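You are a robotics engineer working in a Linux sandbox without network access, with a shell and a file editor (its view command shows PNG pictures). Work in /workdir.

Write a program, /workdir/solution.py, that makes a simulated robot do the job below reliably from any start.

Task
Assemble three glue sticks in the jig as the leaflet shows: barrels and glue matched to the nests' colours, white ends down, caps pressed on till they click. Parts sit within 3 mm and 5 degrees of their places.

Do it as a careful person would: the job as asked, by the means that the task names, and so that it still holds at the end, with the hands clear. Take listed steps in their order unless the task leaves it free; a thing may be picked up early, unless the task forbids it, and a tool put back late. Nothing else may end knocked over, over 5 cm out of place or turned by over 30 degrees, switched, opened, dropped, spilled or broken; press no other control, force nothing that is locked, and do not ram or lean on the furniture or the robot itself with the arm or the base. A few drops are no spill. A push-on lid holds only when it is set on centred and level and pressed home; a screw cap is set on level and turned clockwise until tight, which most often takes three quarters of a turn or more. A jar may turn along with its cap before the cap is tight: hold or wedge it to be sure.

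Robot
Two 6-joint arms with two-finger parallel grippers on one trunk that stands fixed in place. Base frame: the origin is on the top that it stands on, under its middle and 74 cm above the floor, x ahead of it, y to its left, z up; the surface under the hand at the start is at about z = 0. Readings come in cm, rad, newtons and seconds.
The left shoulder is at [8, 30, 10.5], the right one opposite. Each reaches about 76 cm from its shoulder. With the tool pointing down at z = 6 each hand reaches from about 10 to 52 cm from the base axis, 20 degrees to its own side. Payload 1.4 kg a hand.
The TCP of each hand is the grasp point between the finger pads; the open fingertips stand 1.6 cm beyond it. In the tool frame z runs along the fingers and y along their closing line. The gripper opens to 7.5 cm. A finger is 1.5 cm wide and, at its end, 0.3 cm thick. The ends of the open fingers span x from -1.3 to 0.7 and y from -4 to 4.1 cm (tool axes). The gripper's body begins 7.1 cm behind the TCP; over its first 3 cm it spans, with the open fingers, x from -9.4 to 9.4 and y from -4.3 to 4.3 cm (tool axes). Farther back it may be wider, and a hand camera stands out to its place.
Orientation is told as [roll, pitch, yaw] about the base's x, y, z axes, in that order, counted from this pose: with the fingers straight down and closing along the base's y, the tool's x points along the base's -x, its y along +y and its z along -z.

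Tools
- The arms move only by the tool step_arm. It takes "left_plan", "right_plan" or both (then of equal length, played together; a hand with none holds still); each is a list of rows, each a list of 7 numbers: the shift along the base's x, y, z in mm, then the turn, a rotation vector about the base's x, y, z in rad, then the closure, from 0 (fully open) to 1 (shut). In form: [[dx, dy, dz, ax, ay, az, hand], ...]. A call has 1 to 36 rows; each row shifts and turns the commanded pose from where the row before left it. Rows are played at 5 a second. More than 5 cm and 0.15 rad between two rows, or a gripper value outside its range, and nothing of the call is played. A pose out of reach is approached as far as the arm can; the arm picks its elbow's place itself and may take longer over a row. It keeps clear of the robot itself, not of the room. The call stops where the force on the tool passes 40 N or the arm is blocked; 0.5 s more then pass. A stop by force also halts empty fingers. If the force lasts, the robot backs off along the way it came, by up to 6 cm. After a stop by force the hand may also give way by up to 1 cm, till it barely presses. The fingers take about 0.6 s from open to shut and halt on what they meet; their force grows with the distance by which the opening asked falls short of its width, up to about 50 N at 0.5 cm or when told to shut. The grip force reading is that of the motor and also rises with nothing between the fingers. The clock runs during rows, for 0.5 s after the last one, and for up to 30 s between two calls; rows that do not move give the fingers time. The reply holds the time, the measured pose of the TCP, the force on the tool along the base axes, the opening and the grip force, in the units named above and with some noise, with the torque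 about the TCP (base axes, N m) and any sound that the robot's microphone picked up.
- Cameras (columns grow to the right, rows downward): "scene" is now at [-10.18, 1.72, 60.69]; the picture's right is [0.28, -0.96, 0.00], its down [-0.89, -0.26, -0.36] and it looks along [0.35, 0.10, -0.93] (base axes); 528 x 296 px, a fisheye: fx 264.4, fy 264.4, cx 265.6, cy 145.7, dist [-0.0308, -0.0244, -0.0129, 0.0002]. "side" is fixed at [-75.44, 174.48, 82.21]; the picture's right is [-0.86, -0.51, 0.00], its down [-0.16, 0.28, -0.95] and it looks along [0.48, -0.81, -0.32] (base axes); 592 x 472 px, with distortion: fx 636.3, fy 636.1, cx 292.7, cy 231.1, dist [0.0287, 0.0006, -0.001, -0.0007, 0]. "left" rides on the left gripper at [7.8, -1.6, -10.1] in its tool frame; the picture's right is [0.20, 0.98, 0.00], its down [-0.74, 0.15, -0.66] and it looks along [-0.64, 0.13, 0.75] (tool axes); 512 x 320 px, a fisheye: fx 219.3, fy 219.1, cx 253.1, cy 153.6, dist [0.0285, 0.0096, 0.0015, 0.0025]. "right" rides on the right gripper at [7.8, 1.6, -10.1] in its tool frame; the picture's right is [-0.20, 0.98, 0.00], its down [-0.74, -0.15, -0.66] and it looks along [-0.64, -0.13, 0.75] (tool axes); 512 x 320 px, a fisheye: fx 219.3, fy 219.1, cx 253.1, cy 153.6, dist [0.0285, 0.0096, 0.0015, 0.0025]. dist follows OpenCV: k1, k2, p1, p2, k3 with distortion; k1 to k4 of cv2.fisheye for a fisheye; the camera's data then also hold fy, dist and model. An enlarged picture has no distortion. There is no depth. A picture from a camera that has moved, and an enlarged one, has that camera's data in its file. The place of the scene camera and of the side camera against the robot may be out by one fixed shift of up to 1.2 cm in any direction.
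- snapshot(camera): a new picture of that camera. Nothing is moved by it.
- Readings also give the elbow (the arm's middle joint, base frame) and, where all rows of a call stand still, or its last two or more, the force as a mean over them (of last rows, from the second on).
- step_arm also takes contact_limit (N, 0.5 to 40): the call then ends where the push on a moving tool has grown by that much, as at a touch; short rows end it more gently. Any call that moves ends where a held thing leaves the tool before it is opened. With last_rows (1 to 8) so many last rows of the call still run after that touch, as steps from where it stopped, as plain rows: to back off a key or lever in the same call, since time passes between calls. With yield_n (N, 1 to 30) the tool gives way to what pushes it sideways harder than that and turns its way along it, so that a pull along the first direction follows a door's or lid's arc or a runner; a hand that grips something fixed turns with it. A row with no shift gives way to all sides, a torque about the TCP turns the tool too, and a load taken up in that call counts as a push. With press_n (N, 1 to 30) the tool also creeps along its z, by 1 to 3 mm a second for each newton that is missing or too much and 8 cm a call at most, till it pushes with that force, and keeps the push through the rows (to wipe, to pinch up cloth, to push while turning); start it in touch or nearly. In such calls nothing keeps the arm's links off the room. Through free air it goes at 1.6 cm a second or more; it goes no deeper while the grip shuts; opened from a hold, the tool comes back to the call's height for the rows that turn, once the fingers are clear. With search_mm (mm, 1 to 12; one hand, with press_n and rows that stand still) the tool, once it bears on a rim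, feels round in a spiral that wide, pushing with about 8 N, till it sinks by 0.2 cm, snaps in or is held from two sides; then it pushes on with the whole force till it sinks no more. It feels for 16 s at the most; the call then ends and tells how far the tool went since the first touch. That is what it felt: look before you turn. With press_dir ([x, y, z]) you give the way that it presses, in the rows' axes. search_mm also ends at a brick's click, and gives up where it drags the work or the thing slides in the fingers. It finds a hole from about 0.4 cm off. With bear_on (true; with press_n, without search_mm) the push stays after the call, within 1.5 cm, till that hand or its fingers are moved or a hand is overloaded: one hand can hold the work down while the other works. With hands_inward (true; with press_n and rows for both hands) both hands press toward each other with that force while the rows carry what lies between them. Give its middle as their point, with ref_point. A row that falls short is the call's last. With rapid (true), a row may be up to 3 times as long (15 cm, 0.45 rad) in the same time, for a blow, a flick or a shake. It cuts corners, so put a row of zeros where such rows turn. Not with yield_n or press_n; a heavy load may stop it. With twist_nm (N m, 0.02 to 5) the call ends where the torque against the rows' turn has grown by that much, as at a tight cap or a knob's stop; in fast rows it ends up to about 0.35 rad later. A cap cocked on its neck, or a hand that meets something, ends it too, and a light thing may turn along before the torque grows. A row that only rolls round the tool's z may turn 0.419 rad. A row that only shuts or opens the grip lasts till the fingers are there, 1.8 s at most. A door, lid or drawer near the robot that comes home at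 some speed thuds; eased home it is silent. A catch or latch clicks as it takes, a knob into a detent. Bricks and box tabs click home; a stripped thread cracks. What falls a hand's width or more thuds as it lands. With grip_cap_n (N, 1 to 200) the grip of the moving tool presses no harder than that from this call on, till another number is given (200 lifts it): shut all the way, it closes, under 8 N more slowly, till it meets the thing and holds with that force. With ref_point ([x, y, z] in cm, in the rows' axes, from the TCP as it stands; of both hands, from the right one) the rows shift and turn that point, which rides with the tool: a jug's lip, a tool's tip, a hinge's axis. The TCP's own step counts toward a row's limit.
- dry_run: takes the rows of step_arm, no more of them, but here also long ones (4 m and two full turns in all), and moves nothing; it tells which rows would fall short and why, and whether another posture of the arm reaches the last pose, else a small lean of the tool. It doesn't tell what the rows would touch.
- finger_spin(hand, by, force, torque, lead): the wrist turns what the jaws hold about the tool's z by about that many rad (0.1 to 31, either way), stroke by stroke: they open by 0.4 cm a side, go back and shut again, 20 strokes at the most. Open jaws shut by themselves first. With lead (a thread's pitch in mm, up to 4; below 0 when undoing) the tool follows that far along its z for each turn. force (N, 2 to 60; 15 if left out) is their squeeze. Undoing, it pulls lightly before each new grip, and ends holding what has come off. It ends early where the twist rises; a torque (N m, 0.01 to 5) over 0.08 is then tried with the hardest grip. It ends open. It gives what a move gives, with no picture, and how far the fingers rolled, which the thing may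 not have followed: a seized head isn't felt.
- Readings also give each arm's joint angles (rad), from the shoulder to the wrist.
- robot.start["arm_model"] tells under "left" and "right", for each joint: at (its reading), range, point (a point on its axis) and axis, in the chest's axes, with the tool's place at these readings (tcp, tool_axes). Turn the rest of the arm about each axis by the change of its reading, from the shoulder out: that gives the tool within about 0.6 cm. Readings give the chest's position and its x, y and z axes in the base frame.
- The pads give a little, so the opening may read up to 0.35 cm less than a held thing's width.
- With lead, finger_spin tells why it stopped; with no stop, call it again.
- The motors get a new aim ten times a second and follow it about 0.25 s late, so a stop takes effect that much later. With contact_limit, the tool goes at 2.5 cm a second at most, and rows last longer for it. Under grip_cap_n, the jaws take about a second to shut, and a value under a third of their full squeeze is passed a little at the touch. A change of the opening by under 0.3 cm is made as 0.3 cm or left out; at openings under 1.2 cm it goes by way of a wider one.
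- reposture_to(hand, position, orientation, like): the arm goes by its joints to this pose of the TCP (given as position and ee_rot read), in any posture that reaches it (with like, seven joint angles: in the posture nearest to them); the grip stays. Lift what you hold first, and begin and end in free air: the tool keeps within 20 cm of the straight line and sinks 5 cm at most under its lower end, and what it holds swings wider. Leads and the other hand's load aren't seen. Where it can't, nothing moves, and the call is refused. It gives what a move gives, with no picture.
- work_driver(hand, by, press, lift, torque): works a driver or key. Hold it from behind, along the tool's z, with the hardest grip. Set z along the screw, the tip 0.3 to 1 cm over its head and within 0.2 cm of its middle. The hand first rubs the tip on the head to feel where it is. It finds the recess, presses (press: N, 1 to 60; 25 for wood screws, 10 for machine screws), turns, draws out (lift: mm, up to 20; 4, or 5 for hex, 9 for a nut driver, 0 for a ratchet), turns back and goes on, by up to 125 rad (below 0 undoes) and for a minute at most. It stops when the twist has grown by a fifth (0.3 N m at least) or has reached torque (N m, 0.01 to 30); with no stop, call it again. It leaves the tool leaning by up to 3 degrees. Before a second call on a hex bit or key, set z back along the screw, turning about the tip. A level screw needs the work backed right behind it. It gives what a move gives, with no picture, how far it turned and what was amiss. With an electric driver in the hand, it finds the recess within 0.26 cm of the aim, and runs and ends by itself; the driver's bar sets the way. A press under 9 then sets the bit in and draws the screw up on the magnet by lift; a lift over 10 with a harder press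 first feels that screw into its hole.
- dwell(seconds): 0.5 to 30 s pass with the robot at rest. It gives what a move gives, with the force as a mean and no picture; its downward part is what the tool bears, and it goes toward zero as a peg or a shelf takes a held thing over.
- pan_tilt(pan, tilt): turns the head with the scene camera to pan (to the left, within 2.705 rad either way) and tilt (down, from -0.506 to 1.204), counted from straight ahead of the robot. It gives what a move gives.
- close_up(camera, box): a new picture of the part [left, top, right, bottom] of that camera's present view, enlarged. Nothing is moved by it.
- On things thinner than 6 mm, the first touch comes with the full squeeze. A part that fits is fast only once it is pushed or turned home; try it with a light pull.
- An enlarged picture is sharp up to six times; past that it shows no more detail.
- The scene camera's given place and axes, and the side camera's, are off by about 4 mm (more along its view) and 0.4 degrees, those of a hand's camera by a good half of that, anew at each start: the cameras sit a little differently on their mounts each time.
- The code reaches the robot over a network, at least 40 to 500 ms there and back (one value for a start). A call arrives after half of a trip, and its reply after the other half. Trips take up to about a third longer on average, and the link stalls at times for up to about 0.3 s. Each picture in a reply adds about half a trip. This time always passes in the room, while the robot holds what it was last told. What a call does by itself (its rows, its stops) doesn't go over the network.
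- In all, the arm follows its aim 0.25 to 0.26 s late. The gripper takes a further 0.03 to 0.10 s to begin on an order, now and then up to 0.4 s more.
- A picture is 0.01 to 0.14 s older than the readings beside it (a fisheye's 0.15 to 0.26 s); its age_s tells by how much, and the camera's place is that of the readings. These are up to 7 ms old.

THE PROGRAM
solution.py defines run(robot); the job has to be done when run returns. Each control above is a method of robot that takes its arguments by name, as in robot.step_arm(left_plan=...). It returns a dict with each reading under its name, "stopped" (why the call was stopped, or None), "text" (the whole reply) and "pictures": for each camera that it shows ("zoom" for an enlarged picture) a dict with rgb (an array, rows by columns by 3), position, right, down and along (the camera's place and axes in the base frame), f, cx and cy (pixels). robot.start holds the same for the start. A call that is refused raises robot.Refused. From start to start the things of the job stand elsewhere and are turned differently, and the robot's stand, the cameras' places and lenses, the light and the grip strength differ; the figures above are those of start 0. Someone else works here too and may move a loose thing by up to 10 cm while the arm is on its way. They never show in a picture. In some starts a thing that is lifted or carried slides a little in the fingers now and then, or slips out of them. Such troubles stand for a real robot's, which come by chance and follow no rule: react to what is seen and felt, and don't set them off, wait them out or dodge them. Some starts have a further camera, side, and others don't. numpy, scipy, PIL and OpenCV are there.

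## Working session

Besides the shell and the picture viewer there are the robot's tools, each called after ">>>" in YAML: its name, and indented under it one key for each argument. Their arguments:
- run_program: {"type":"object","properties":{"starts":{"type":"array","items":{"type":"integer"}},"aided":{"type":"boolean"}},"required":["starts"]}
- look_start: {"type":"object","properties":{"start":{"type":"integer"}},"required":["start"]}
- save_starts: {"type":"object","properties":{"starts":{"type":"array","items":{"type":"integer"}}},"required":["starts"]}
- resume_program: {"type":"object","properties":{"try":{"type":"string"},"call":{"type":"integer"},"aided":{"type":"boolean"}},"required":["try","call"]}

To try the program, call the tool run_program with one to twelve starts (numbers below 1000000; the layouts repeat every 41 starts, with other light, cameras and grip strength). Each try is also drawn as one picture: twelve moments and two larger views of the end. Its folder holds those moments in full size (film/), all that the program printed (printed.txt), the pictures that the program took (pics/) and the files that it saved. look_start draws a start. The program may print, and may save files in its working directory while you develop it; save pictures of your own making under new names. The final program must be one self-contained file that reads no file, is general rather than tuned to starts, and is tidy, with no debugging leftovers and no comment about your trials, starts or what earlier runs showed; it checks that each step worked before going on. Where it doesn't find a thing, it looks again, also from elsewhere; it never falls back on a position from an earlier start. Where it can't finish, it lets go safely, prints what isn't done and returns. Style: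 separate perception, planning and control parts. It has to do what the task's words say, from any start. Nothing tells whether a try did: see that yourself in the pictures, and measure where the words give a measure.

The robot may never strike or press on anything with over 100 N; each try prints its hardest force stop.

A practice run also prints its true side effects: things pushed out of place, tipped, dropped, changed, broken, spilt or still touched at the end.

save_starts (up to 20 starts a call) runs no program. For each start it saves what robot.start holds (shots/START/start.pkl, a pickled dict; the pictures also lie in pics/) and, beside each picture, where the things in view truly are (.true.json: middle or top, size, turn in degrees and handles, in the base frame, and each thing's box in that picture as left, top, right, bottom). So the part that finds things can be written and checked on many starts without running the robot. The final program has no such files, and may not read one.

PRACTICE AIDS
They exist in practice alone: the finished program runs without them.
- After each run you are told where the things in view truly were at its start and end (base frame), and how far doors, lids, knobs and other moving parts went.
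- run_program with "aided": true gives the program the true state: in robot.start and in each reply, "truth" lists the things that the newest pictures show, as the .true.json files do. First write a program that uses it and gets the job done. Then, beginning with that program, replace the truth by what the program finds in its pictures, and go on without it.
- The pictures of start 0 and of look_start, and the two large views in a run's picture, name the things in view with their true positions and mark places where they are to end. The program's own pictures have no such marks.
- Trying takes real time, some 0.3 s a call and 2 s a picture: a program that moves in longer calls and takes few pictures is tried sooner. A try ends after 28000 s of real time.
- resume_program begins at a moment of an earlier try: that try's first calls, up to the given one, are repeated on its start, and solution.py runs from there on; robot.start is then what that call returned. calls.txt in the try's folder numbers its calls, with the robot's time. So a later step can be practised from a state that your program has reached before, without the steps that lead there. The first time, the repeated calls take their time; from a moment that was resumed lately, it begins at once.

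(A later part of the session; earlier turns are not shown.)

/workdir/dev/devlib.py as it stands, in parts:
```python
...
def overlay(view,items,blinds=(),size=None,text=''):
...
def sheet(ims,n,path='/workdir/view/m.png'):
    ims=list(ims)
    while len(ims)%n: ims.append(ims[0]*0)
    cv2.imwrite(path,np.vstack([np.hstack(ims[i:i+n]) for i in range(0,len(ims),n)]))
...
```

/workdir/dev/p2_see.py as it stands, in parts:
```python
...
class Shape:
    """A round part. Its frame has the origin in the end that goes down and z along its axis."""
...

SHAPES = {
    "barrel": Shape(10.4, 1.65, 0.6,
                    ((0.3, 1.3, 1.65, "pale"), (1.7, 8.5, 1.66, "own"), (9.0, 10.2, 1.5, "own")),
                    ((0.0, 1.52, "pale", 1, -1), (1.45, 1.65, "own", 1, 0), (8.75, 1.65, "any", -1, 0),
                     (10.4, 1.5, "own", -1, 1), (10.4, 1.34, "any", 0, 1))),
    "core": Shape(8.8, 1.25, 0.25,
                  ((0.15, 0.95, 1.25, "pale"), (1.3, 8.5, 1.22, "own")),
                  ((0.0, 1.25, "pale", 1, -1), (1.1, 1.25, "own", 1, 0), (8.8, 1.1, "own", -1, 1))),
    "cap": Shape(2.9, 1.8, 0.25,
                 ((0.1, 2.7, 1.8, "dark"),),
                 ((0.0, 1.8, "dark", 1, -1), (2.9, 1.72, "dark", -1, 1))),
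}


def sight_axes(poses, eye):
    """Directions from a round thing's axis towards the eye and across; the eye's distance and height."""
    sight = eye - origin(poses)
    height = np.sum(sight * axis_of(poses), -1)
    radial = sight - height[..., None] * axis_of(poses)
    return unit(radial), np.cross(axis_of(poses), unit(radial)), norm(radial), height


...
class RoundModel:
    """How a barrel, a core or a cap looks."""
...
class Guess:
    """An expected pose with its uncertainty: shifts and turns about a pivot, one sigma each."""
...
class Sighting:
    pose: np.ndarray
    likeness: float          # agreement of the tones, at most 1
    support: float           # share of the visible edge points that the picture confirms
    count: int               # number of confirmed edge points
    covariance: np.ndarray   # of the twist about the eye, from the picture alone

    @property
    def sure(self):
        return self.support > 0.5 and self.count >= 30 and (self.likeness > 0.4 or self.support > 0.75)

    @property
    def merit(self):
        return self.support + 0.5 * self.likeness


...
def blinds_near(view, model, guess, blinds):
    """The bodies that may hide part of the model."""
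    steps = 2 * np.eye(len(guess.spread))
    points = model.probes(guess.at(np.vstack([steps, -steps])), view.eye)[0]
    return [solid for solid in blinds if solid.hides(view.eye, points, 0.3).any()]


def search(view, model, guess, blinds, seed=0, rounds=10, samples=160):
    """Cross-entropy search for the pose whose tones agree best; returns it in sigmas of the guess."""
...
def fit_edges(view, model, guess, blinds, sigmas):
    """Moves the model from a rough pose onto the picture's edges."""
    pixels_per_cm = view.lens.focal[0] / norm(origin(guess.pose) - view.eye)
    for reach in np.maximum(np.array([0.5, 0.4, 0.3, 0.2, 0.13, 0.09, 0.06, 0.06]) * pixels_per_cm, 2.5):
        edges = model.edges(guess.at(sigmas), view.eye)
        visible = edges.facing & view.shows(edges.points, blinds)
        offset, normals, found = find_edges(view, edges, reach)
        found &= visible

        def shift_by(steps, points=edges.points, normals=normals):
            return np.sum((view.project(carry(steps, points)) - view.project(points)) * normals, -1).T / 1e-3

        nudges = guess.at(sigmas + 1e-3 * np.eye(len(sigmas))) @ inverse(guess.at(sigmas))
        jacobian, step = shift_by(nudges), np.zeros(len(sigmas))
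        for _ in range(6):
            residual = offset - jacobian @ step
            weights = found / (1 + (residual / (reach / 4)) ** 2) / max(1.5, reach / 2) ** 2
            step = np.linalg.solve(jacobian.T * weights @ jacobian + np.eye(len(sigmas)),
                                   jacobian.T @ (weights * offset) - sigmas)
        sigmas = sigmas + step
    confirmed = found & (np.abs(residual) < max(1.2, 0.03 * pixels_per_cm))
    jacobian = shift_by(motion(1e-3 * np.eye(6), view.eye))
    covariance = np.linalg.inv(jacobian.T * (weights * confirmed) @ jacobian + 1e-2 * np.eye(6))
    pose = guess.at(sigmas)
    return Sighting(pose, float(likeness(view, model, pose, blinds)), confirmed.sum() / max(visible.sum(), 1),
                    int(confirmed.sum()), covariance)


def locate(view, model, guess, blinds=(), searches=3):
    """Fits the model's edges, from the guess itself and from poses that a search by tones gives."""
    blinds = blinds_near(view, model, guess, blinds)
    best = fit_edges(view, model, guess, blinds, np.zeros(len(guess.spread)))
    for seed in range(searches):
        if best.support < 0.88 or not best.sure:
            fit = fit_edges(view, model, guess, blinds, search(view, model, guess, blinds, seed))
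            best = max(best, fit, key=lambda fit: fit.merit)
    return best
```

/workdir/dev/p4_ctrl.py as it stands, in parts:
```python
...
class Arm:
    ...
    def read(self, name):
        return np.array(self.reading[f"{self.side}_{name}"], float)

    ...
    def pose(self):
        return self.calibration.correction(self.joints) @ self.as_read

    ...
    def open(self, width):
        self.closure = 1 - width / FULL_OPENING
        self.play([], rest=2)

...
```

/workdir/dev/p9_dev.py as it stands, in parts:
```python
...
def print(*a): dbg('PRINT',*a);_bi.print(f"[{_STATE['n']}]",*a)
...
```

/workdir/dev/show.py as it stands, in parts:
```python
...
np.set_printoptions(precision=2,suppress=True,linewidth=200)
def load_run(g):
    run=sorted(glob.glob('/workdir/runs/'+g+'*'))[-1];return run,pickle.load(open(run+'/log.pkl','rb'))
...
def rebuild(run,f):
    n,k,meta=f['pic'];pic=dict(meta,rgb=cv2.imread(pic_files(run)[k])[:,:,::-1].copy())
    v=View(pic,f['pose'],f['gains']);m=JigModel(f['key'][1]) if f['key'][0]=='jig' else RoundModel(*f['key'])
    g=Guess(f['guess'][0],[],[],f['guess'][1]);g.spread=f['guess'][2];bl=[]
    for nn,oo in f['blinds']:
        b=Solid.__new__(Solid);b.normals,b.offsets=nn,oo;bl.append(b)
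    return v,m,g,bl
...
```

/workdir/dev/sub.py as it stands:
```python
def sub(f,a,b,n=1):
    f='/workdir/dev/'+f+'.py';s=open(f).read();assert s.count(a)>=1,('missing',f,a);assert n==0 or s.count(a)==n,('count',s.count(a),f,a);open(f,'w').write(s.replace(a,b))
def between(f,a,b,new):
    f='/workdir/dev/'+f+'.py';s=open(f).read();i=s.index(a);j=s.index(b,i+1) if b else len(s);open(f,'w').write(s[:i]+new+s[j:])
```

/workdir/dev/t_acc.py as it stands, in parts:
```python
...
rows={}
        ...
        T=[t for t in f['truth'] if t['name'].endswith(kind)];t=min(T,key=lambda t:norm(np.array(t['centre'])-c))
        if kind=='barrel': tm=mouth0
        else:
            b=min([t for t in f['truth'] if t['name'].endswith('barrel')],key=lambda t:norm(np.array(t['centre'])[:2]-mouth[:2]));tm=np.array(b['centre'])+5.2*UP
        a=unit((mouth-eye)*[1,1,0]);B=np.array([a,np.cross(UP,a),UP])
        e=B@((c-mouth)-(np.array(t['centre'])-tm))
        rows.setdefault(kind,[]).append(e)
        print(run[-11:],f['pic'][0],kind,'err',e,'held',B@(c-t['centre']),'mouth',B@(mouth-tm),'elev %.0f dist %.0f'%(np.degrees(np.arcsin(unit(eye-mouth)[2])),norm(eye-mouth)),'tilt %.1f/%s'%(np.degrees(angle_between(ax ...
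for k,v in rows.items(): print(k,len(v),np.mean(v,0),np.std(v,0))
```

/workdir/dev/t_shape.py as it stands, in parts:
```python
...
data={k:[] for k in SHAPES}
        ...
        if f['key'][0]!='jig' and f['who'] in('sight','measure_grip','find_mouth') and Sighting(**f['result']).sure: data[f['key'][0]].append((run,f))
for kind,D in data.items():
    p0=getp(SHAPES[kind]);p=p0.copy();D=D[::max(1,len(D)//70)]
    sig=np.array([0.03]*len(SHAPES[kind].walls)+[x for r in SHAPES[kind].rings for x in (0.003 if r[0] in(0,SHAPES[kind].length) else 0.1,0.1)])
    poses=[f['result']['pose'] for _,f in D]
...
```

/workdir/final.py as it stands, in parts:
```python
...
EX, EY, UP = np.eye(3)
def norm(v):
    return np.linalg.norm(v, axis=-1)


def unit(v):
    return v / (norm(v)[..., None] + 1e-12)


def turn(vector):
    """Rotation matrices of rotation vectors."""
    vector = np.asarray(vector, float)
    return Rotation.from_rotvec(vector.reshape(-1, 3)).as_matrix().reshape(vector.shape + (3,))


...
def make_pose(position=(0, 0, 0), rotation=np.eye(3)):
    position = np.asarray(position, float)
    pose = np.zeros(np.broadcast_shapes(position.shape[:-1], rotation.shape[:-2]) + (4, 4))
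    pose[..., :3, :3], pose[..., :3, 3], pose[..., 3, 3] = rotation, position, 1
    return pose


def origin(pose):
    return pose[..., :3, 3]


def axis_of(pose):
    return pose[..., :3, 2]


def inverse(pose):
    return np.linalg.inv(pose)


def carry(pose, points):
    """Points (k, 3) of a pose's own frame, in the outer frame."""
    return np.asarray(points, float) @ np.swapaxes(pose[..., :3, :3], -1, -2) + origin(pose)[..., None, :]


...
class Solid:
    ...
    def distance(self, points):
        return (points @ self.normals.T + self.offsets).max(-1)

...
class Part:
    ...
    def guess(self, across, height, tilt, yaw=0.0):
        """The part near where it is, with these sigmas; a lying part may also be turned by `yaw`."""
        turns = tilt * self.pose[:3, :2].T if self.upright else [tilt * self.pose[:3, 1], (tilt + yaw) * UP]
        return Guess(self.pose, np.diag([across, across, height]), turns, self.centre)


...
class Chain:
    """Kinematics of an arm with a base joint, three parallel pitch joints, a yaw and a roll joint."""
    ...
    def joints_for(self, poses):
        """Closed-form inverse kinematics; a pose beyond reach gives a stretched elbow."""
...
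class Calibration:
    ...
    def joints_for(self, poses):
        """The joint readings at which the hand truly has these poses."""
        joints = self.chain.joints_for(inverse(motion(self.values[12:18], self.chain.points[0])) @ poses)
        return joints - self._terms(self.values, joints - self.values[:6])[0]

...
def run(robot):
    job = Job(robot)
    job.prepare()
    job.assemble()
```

```bash
cd /workdir; python3 - <<'EOF'
exec(open('dev/sub.py').read())
between('p2_see','SHAPES = {','def sight_axes','''SHAPES = {
    "barrel": Shape(10.4, 1.65, 0.6,
                    ((0.3, 1.3, 1.675, "pale"), (1.7, 8.5, 1.675, "own"), (9.0, 10.2, 1.51, "own")),
                    ((0.0, 1.48, "pale", 1, -1), (1.41, 1.65, "own", 1, 0), (8.8, 1.65, "any", -1, 0),
                     (10.4, 1.51, "own", -1, 1), (10.4, 1.33, "any", 0, 1))),
    "core": Shape(8.8, 1.25, 0.25,
                  ((0.15, 0.95, 1.26, "pale"), (1.3, 8.5, 1.22, "own")),
                  ((0.0, 1.24, "pale", 1, -1), (1.07, 1.24, "own", 1, 0), (8.8, 1.1, "own", -1, 1))),
    "cap": Shape(2.9, 1.8, 0.25,
                 ((0.1, 2.7, 1.78, "dark"),),
                 ((0.0, 1.78, "dark", 1, -1), (2.9, 1.7, "dark", -1, 1))),
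}


''')
s=open('dev/t_acc.py').read()
s=s.replace("if kind=='barrel': tm=mouth0\n","""if kind=='barrel':
            bs=[t for ff in F for t in ff['truth'] or [] if t['name'].endswith('barrel') and t['tilt']<2 and abs(t['centre'][2]-6.4)<0.15 and norm(np.array(t['centre'])[:2]-mouth[:2])<2.5]
            if not bs: continue
            tm=np.r_[np.mean([t['centre'] for t in bs],0)[:2],4.0]
""")
s=s.replace("rows.setdefault(kind,[]).append(e)\n        print(","if Sh.sure and Sm.sure: rows.setdefault((run[-11:],kind),[]).append(np.r_[e,Sh.support,Sm.support,(mouth-tm)[2],(c-t['centre'])[2]])\n        if os.environ.get('V'): print(")
s=s.replace("for k,v in rows.items(): print(k,len(v),np.mean(v,0),np.std(v,0))","for k,v in sorted(rows.items(),key=lambda kv:kv[0][::-1]): print(k,len(v),'err/sup/z',np.mean(v,0),'sd',np.std(v,0)[:3])")
open('dev/t_acc.py','w').write(s)
EOF
python3 dev/t_acc.py log 013; python3 dev/t_acc.py refit 013
```

```text
('/013_start0', 'barrel') 17 err/sup/z [-0.02  0.09 -0.04  0.75  0.87 -0.08 -0.12] sd [0.08 0.03 0.05]
('013_start17', 'barrel') 15 err/sup/z [ 0.05  0.04 -0.03  0.7   0.91 -0.11 -0.14] sd [0.15 0.09 0.03]
('/013_start0', 'cap') 10 err/sup/z [ 0.16 -0.02 -0.14  0.85  0.6   0.12 -0.02] sd [0.03 0.03 0.1 ]
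('013_start17', 'cap') 11 err/sup/z [ 0.03 -0.04  0.16  0.85  0.61  0.06  0.22] sd [0.08 0.05 0.28]
('/013_start0', 'core') 12 err/sup/z [ 0.32  0.06 -0.21  0.86  0.79  0.17 -0.04] sd [0.1  0.02 0.07]
('013_start17', 'core') 19 err/sup/z [ 0.41  0.03 -0.26  0.7   0.83  0.14 -0.12] sd [0.12 0.02 0.09]
('/013_start0', 'barrel') 17 err/sup/z [ 0.04  0.08 -0.01  0.82  0.87 -0.08 -0.09] sd [0.04 0.03 0.04]
('013_start17', 'barrel') 15 err/sup/z [ 0.04  0.04 -0.    0.75  0.91 -0.11 -0.11] sd [0.06 0.07 0.02]
('/013_start0', 'cap') 9 err/sup/z [ 0.07 -0.02 -0.05  0.94  0.76 -0.01 -0.06] sd [0.04 0.02 0.03]
('013_start17', 'cap') 11 err/sup/z [-0.   -0.04  0.13  0.89  0.71  0.07  0.2 ] sd [0.05 0.04 0.2 ]
('/013_start0', 'core') 12 err/sup/z [ 0.27  0.05 -0.05  0.92  0.92  0.02 -0.04] sd [0.06 0.03 0.07]
('013_start17', 'core') 19 err/sup/z [ 0.27  0.03 -0.12  0.72  0.9   0.03 -0.09] sd [0.09 0.02 0.06]
```

```bash
cd /workdir; python3 - <<'EOF'
exec(open('dev/sub.py').read())
sub('p2_see','''((0.15, 0.95, 1.26, "pale"), (1.3, 8.5, 1.22, "own")),
                  ((0.0, 1.24, "pale", 1, -1), (1.07, 1.24, "own", 1, 0), (8.8, 1.1, "own", -1, 1))),''','''((0.3, 1.1, 1.24, "pale"), (1.4, 8.5, 1.2, "own")),
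                  ((0.18, 1.22, "pale", 1, -1), (1.22, 1.22, "own", 1, 0), (8.8, 1.08, "own", -1, 1))),''')
s=open('dev/t_shape.py').read().replace("r[0] in(0,SHAPES[kind].length)","r[0] in(0,0.18,SHAPES[kind].length)").replace("for kind,D in data.items():","for kind,D in data.items():\n    if kind not in os.environ.get('K',kind): continue")
open('dev/t_shape.py','w').write(s)
EOF
K=core python3 dev/t_shape.py 013;  python3 dev/t_acc.py refit 013
```

```text
core 47 sup 0.819 [1.237 1.196 0.18  1.219 1.225 1.214 8.8   1.079]
core 47 sup 0.821 [1.237 1.196 0.18  1.218 1.227 1.213 8.8   1.079]
core 47 sup 0.821 [1.237 1.196 0.18  1.218 1.227 1.213 8.8   1.078]
core 47 sup 0.821 [1.237 1.195 0.18  1.218 1.227 1.213 8.8   1.079]
  sd [0.002 0.002 0.003 0.005 0.009 0.005 0.003 0.003] n [ 436 1948  793  793  675  675 1797 1797]
('/013_start0', 'barrel') 17 err/sup/z [ 0.04  0.08 -0.01  0.82  0.87 -0.08 -0.09] sd [0.04 0.03 0.04]
('013_start17', 'barrel') 15 err/sup/z [ 0.04  0.04 -0.    0.75  0.91 -0.11 -0.11] sd [0.06 0.07 0.02]
('/013_start0', 'cap') 9 err/sup/z [ 0.07 -0.02 -0.05  0.94  0.76 -0.01 -0.06] sd [0.04 0.02 0.03]
('013_start17', 'cap') 11 err/sup/z [-0.   -0.04  0.13  0.89  0.71  0.07  0.2 ] sd [0.05 0.04 0.2 ]
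('/013_start0', 'core') 12 err/sup/z [ 0.04  0.05 -0.03  0.91  0.92  0.02 -0.02] sd [0.05 0.03 0.06]
('013_start17', 'core') 19 err/sup/z [ 0.06  0.03 -0.08  0.72  0.9   0.03 -0.04] sd [0.07 0.02 0.05]
```

```bash
cd /workdir; python3 dev/show.py 013_start17 '495<n<530 and who in("find_mouth","measure_grip")' 380 4 refit
```

```text
9
```

View /workdir/view/m.png

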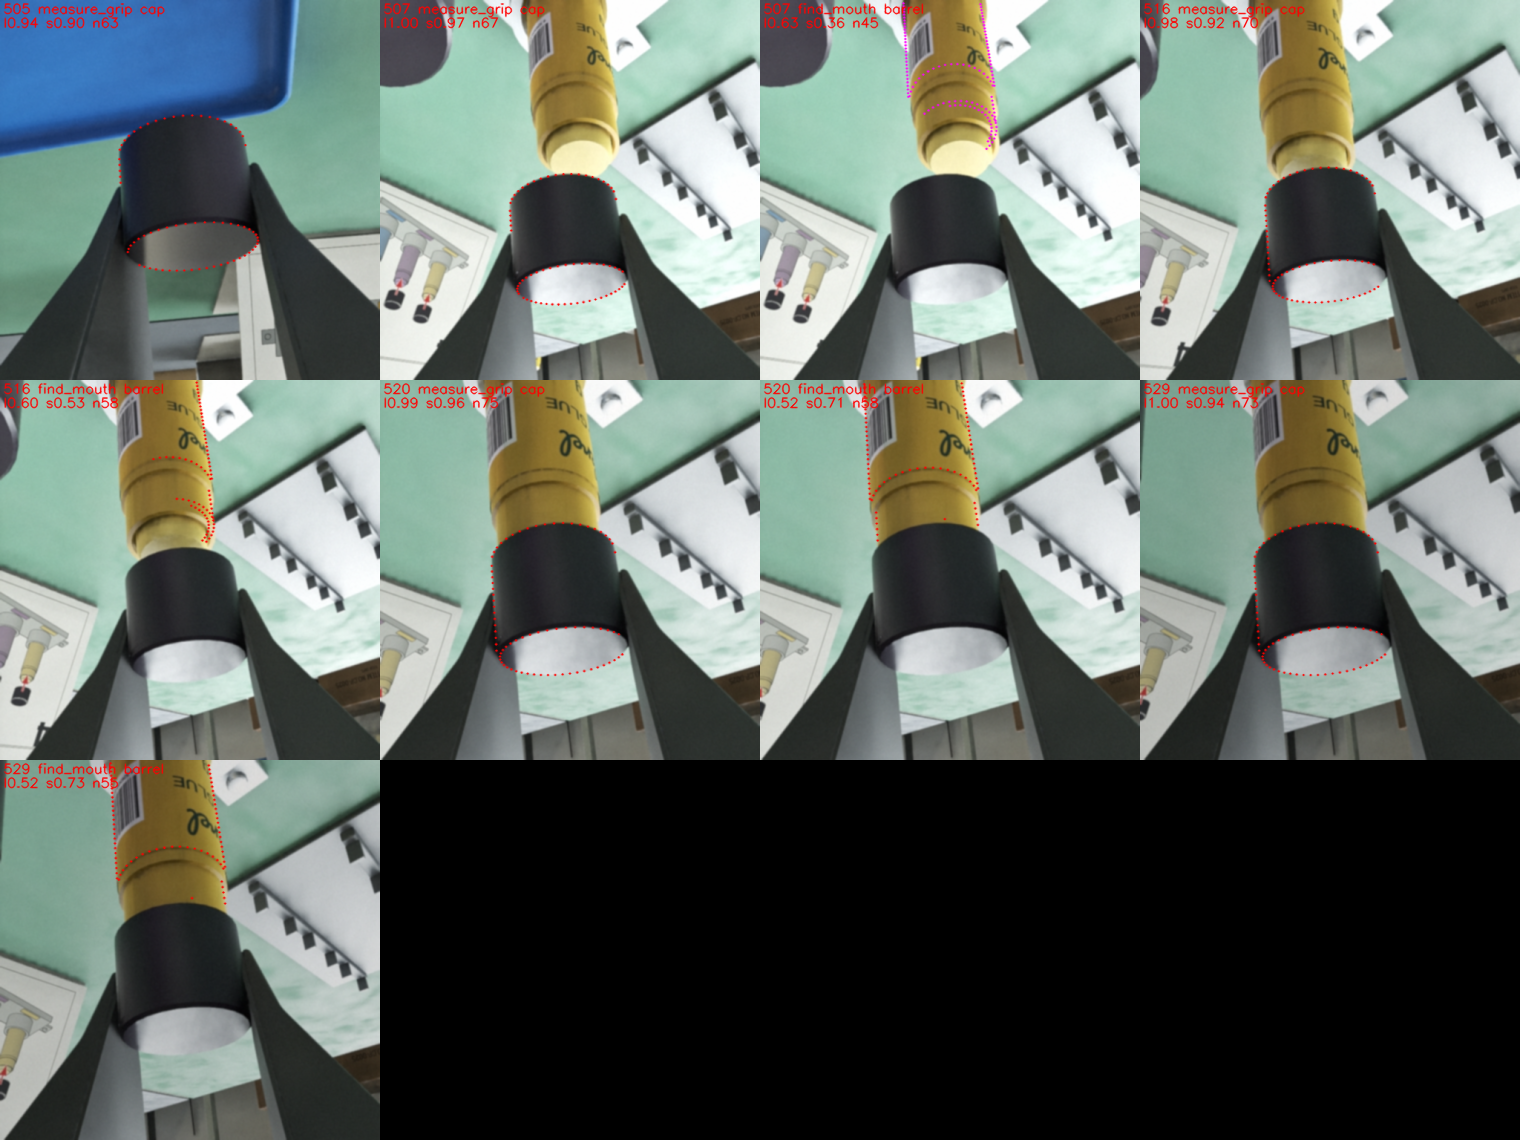

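```bash
cd /workdir; cat > dev/t_lag.py <<'EOF'
exec(open('/workdir/dev/show.py').read().split("if __name__")[0])
for g in sys.argv[1:]:
  run,L=load_run(g)
  ch={s:Chain(L['start'],s) for s in('left','right')}
  def asread(r,s): return make_pose(np.array(r[s+'_position']),Rotation.from_euler('xyz',r[s+'_ee_rot']).as_matrix()@np.diag([-1.,1,-1]))
  aim={s:asread(L['start'],s) for s in ch};seg={s:[] for s in ch}
  def flush(s,n):
    if len(seg[s])>8: E=np.array(seg[s]);print(g,s,'until',n,len(E),'median',np.median(E,0).round(0),'mad',np.median(np.abs(E-np.median(E,0)),0).round(0))
    seg[s]=[]
  for n,name,kw,r,pics in L['calls']:
    if name=='step_arm':
        s='left' if 'left_plan' in kw else 'right';c=ch[s]
        for row in np.array(kw[s+'_plan']): aim[s]=make_pose(origin(aim[s])+row[:3]/10,turn(row[3:6])@aim[s][:3,:3])
        if r['stopped']: aim[s]=asread(r,s);flush(s,n);continue
        seg[s].append(np.r_[1000*(c.joints_for(aim[s])-c.joints_for(asread(r,s))),10*(origin(aim[s])-origin(asread(r,s)))])
  for s in ch: flush(s,n)
EOF
python3 dev/t_lag.py 013_start0 013_start17
```

```text
013_start0 left until 98 66 median [-1.  5. -1. -2. -3. -0.  1. -1.  1.] mad [1. 4. 5. 7. 2. 2. 1. 1. 2.]
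013_start0 left until 208 86 median [ -7.  -8.   5. -10.  -9.  -4.   1.   1.   2.] mad [2. 4. 4. 6. 5. 4. 0. 1. 1.]
013_start0 right until 531 140 median [ 3. -5.  7.  3.  1.  1. -2. -0.  0.] mad [2. 7. 8. 7. 5. 3. 1. 2. 3.]
013_start0 left until 557 124 median [ 1. 10. -8.  8.  2.  4.  0. -0. -3.] mad [ 2. 14.  6. 10.  3.  2.  1.  0.  4.]
013_start0 right until 557 24 median [ -1.  35.  35.  16.   6.  -1.  -6. -12. -28.] mad [ 1. 23. 11. 24.  3.  1.  4. 10. 15.]
013_start17 left until 96 56 median [ -3.   3.   3. -10.  -5.   1.   0.  -0.  -1.] mad [2. 3. 4. 5. 3. 2. 0. 1. 1.]
013_start17 left until 281 147 median [ 2. -4.  4. -8.  1. -0. -0. -1.  1.] mad [2. 4. 5. 5. 3. 2. 1. 1. 2.]
013_start17 right until 535 147 median [-3. -8. 19. -4. -5. -4. -2. -2.  0.] mad [ 2. 11. 11.  7.  5.  2.  1.  2.  3.]
013_start17 left until 561 68 median [ 3. -1. -7.  3.  5.  3. -0. -0.  2.] mad [1. 4. 4. 4. 2. 2. 1. 1. 1.]
013_start17 right until 561 24 median [  1.  44.  24.  26.   6.   1.  -7. -13. -28.] mad [ 1. 27. 13. 17.  2.  2.  6. 10. 15.]
```

```bash
cd /workdir; cp -r dev /tmp/dev_bak1; python3 - <<'EOF'
exec(open('dev/sub.py').read())
# ---------- perception
between('p2_see','SHAPES = {','def sight_axes','''KINDS = ("barrel", "core", "cap")    # in the order of assembly
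BARREL_WALLS = (0.3, 1.3, 1.675, "pale"), (1.7, 8.5, 1.675, "own"), (9.0, 10.2, 1.51, "own")
BARREL_RINGS = (0.0, 1.48, "pale", 1, -1), (1.41, 1.65, "own", 1, 0), (8.8, 1.65, "any", -1, 0)
SHAPES = {
    "barrel": Shape(10.4, 1.65, 0.6, BARREL_WALLS,
                    (*BARREL_RINGS, (10.4, 1.51, "own", -1, 1), (10.4, 1.33, "any", 0, 1))),
    "filled barrel": Shape(11.0, 1.65, 0.6, (*BARREL_WALLS, (10.65, 10.8, 1.2, "own")),
                           (*BARREL_RINGS, (10.4, 1.51, "any", -1, 0), (10.4, 1.33, "any", -1, 0),
                            (11.0, 1.08, "own", -1, 1))),
    "core": Shape(8.8, 1.25, 0.25, ((0.3, 1.1, 1.24, "pale"), (1.4, 8.5, 1.2, "own")),
                  ((0.18, 1.22, "pale", 1, -1), (1.22, 1.22, "own", 1, 0), (8.8, 1.08, "own", -1, 1))),
    "cap": Shape(2.9, 1.8, 0.25, ((0.1, 2.7, 1.78, "dark"),),
                 ((0.0, 1.78, "dark", 1, -1), (2.9, 1.7, "dark", -1, 1))),
}


''')
EOF
cat > dev/t_mouth.py <<'EOF'
exec(open('/workdir/dev/show.py').read().split("if __name__")[0])
ims=[]
for g in sys.argv[1:]:
  for run in sorted(glob.glob('/workdir/runs/'+g+'*')):
    L=pickle.load(open(run+'/log.pkl','rb'));F=L['fits']
    for i,f in enumerate(F):
        if f['who']!='find_mouth' or F[i-1]['key'][0]!='cap': continue
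        h=F[i-1];v,m,gg,bl=rebuild(run,h);Sh=locate(v,m,gg,bl);cap=Part('cap',None,Sh.pose)
        v,m,gg,bl=rebuild(run,f);m=RoundModel('filled barrel',f['key'][1]);mouth0=gg.pivot
        bl=[b for b in bl if b.distance(mouth0-0.5*UP)>0]
        G=Guess(gg.pose,np.diag([0.3,0.3,0.35]),0.005*np.eye(3),mouth0);t=time.time()
        S=locate(v,m,G,bl);mouth=carry(S.pose@inverse(gg.pose),[mouth0])[0]
        tc=min([t for t in f['truth'] if t['name'].endswith('cap')],key=lambda t:norm(np.array(t['centre'])-cap.centre))
        b=min([t for t in f['truth'] if t['name'].endswith('barrel')],key=lambda t:norm(np.array(t['centre'])[:2]-mouth[:2]));tm=np.array(b['centre'])+5.2*UP
        a=unit((mouth-v.eye)*[1,1,0]);B=np.array([a,np.cross(UP,a),UP])
        print(run[-8:],f['pic'][0],B@((cap.centre-mouth)-(np.array(tc['centre'])-tm)),'d',mouth-mouth0,'sup %.2f like %.2f n %d'%(S.support,S.likeness,S.count),'%.1fs'%(time.time()-t))
        ims.append(overlay(v,[(m,S.pose,(0,0,255))],bl,260,str(f['pic'][0])))
sheet(ims,6)
EOF
python3 dev/t_mouth.py 013
```

```text
3_start0 383 [ 0.13  0.03 -0.11] d [-0.15 -0.01  0.03] sup 0.83 like 0.80 n 154 0.5s
3_start0 392 [ 0.14 -0.01 -0.05] d [-0.08 -0.07  0.02] sup 0.81 like 0.74 n 131 0.5s
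3_start0 394 [ 0.07 -0.01 -0.05] d [-0.08 -0.12 -0.08] sup 0.83 like 0.63 n 97 0.7s
3_start0 401 [ 0.03 -0.02 -0.06] d [-0.13 -0.09 -0.1 ] sup 0.83 like 0.63 n 95 0.7s
3_start0 445 [ 0.13 -0.04 -0.06] d [-0.04  0.14  0.  ] sup 0.68 like 0.76 n 117 0.5s
3_start0 453 [ 0.08 -0.01 -0.08] d [0.08 0.04 0.02] sup 0.68 like 0.73 n 113 0.5s
3_start0 458 [ 0.01 -0.06  0.04] d [ 0.09  0.01 -0.06] sup 0.67 like 0.60 n 71 0.7s
3_start0 508 [-0.03 -0.04 -0.05] d [0.15 0.38 0.05] sup 0.84 like 0.80 n 140 0.5s
3_start0 512 [-0.    0.02 -0.02] d [0.14 0.29 0.13] sup 0.83 like 0.79 n 131 0.5s
3_start0 517 [0.02 0.01 0.23] d [ 0.19  0.15 -0.21] sup 0.53 like 0.58 n 61 0.7s
3_start0 519 [ 0.12 -0.03  0.08] d [ 0.18  0.13 -0.06] sup 0.52 like 0.66 n 56 0.8s
_start17 378 [ 0.13 -0.14 -0.09] d [-0.26  0.24  0.07] sup 0.73 like 0.79 n 128 0.5s
_start17 381 [ 0.05 -0.03 -0.09] d [-0.23  0.22  0.07] sup 0.72 like 0.74 n 114 0.5s
_start17 385 [ 0.05 -0.   -0.05] d [-0.19  0.11  0.03] sup 0.80 like 0.63 n 94 0.7s
_start17 389 [ 0.02 -0.02 -0.07] d [-0.18  0.12 -0.  ] sup 0.77 like 0.64 n 78 0.7s
_start17 437 [ 0.09 -0.    0.06] d [-0.18  0.19  0.14] sup 0.67 like 0.75 n 116 0.5s
_start17 443 [ 0.01 -0.09  0.09] d [-0.05  0.22  0.2 ] sup 0.67 like 0.74 n 110 0.5s
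_start17 449 [-0.03 -0.01  0.31] d [-0.05  0.17 -0.12] sup 0.43 like 0.54 n 50 0.7s
_start17 452 [ 0.05 -0.05  0.22] d [-0.05  0.16  0.03] sup 0.41 like 0.58 n 43 0.7s
_start17 507 [-0.16 -0.08  0.07] d [-0.1   0.45  0.47] sup 0.83 like 0.80 n 146 0.5s
_start17 516 [ 0.07 -0.06  0.64] d [-0.16  0.3  -0.1 ] sup 0.40 like 0.76 n 64 0.5s
_start17 520 [-0.07  0.    0.41] d [0.03 0.29 0.03] sup 0.66 like 0.59 n 59 0.7s
_start17 529 [-0.05  0.    0.41] d [0.01 0.31 0.01] sup 0.67 like 0.59 n 58 0.7s
```

```bash
cd /workdir; python3 - <<'EOF'
exec(open('dev/sub.py').read())
between('p2_see','def locate(',None,'''def locate(view, model, guess, blinds=(), effort=5):
    """Fits the model's edges from the guess and, until the fit is good, from up to `effort` other starts."""
    blinds = blinds_near(view, model, guess, blinds)
    along = np.linalg.lstsq(guess.spread.T, [*axis_of(guess.pose), 0, 0, 0], rcond=None)[0]
    along *= min(0.45, 1.5 / (norm(along) + 1e-9))
    best = fit_edges(view, model, guess, blinds, 0 * along)
    for seed, sign in enumerate((0, 1, -1, 0, 0)[:effort]):
        if best.support < 0.85 or not best.sure:
            start = sign * along if sign else search(view, model, guess, blinds, seed)
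            fit = fit_edges(view, model, guess, blinds, start)
            best = max(best, fit, key=lambda fit: fit.merit - 0.01 * fit.surprise)
    return best
''')
sub('p2_see','''    covariance: np.ndarray   # of the twist about the eye, from the picture alone
''','''    surprise: float          # squared distance from the guess, in its sigmas
    covariance: np.ndarray   # of the twist about the eye, from the picture alone
''')
sub('p2_see','int(confirmed.sum()), covariance)','int(confirmed.sum()), float(sigmas @ sigmas), covariance)')
sub('p2_see','''BARREL_RINGS = (0.0, 1.48, "pale", 1, -1), (1.41, 1.65, "own", 1, 0), (8.8, 1.65, "any", -1, 0)''','''BARREL_RINGS = ((0.0, 1.48, "pale", 1, -1), (1.41, 1.65, "own", 1, 0), (8.4, 1.67, "any", -1, 0),
                (8.8, 1.65, "any", -1, 0))''')
s=open('dev/show.py').read().replace("def load_run(g):","_S=Sighting\ndef Sighting(*a,**k):\n    if k: k.setdefault('surprise',0)\n    return _S(*a,**k)\ndef load_run(g):")
open('dev/show.py','w').write(s)
EOF
K=barrel python3 dev/t_shape.py 013; python3 dev/t_mouth.py 013
```

```text
barrel 107 sup 0.748 [ 1.678  1.677  1.517  0.     1.482  1.409  1.658  8.4    1.686  8.81   1.649 10.397  1.511 10.403  1.334]
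barrel 107 sup 0.762 [ 1.679  1.679  1.52   0.     1.483  1.411  1.659  8.397  1.698  8.81   1.648 10.396  1.512 10.403  1.335]
barrel 107 sup 0.768 [ 1.68   1.679  1.52   0.     1.484  1.411  1.659  8.394  1.702  8.809  1.646 10.396  1.511 10.404  1.334]
barrel 107 sup 0.767 [ 1.679  1.679  1.519  0.     1.484  1.411  1.66   8.392  1.704  8.808  1.644 10.396  1.51  10.404  1.333]
  sd [0.002 0.002 0.002 0.003 0.006 0.004 0.01  0.003 0.003 0.003 0.003 0.002 0.002 0.002 0.002] n [ 718 4307  969 1325 1313  895  616 1508 1508 1753 1753 2007 2007  940  940]
3_start0 383 [ 0.15  0.03 -0.14] d [-0.17 -0.03  0.05] sup 0.76 like 0.80 n 156 0.6s
3_start0 392 [ 0.17 -0.01 -0.08] d [-0.1  -0.09  0.04] sup 0.74 like 0.74 n 133 0.6s
3_start0 394 [ 0.09 -0.01 -0.06] d [-0.1  -0.13 -0.07] sup 0.83 like 0.63 n 113 0.8s
3_start0 401 [ 0.04 -0.02 -0.07] d [-0.14 -0.1  -0.09] sup 0.84 like 0.63 n 113 0.8s
3_start0 445 [ 0.17 -0.03 -0.11] d [-0.07  0.11  0.06] sup 0.65 like 0.75 n 126 0.6s
3_start0 453 [ 0.16 -0.   -0.16] d [ 0.03 -0.01  0.1 ] sup 0.62 like 0.74 n 114 0.6s
3_start0 458 [ 0.05 -0.06  0.02] d [ 0.07 -0.01 -0.04] sup 0.72 like 0.60 n 91 0.8s
3_start0 508 [ 0.05 -0.04 -0.13] d [0.1  0.32 0.13] sup 0.78 like 0.80 n 145 0.6s
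3_start0 512 [ 0.05  0.02 -0.07] d [0.1  0.25 0.18] sup 0.81 like 0.79 n 144 0.6s
3_start0 517 [ 0.01  0.01 -0.08] d [0.2  0.16 0.09] sup 0.74 like 0.67 n 86 0.8s
3_start0 519 [ 0.1  -0.03 -0.09] d [0.19 0.14 0.1 ] sup 0.76 like 0.67 n 84 0.7s
_start17 378 [ 0.15 -0.14 -0.11] d [-0.28  0.24  0.09] sup 0.69 like 0.79 n 134 0.5s
_start17 381 [ 0.09 -0.03 -0.12] d [-0.26  0.2   0.11] sup 0.74 like 0.74 n 131 0.5s
_start17 385 [ 0.08 -0.   -0.07] d [-0.21  0.1   0.05] sup 0.82 like 0.65 n 112 0.7s
_start17 389 [ 0.04 -0.02 -0.09] d [-0.2   0.11  0.01] sup 0.79 like 0.63 n 96 0.7s
_start17 437 [ 0.11 -0.    0.04] d [-0.19  0.18  0.16] sup 0.62 like 0.76 n 118 0.5s
_start17 443 [ 0.05 -0.1   0.05] d [-0.08  0.19  0.24] sup 0.68 like 0.72 n 124 0.5s
_start17 449 [-0.02 -0.01 -0.02] d [-0.06  0.16  0.21] sup 0.70 like 0.60 n 83 0.7s
_start17 452 [ 0.07 -0.04  0.03] d [-0.06  0.14  0.23] sup 0.66 like 0.60 n 73 0.8s
_start17 507 [-0.13 -0.08  0.04] d [-0.12  0.43  0.5 ] sup 0.81 like 0.80 n 157 0.6s
_start17 516 [-0.1  -0.07  0.08] d [-0.06  0.43  0.46] sup 0.80 like 0.76 n 141 0.6s
_start17 520 [-0.06  0.    0.4 ] d [0.03 0.29 0.03] sup 0.58 like 0.59 n 63 0.8s
_start17 529 [-0.05  0.   -0.02] d [0.01 0.3  0.44] sup 0.77 like 0.60 n 76 0.9s
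```

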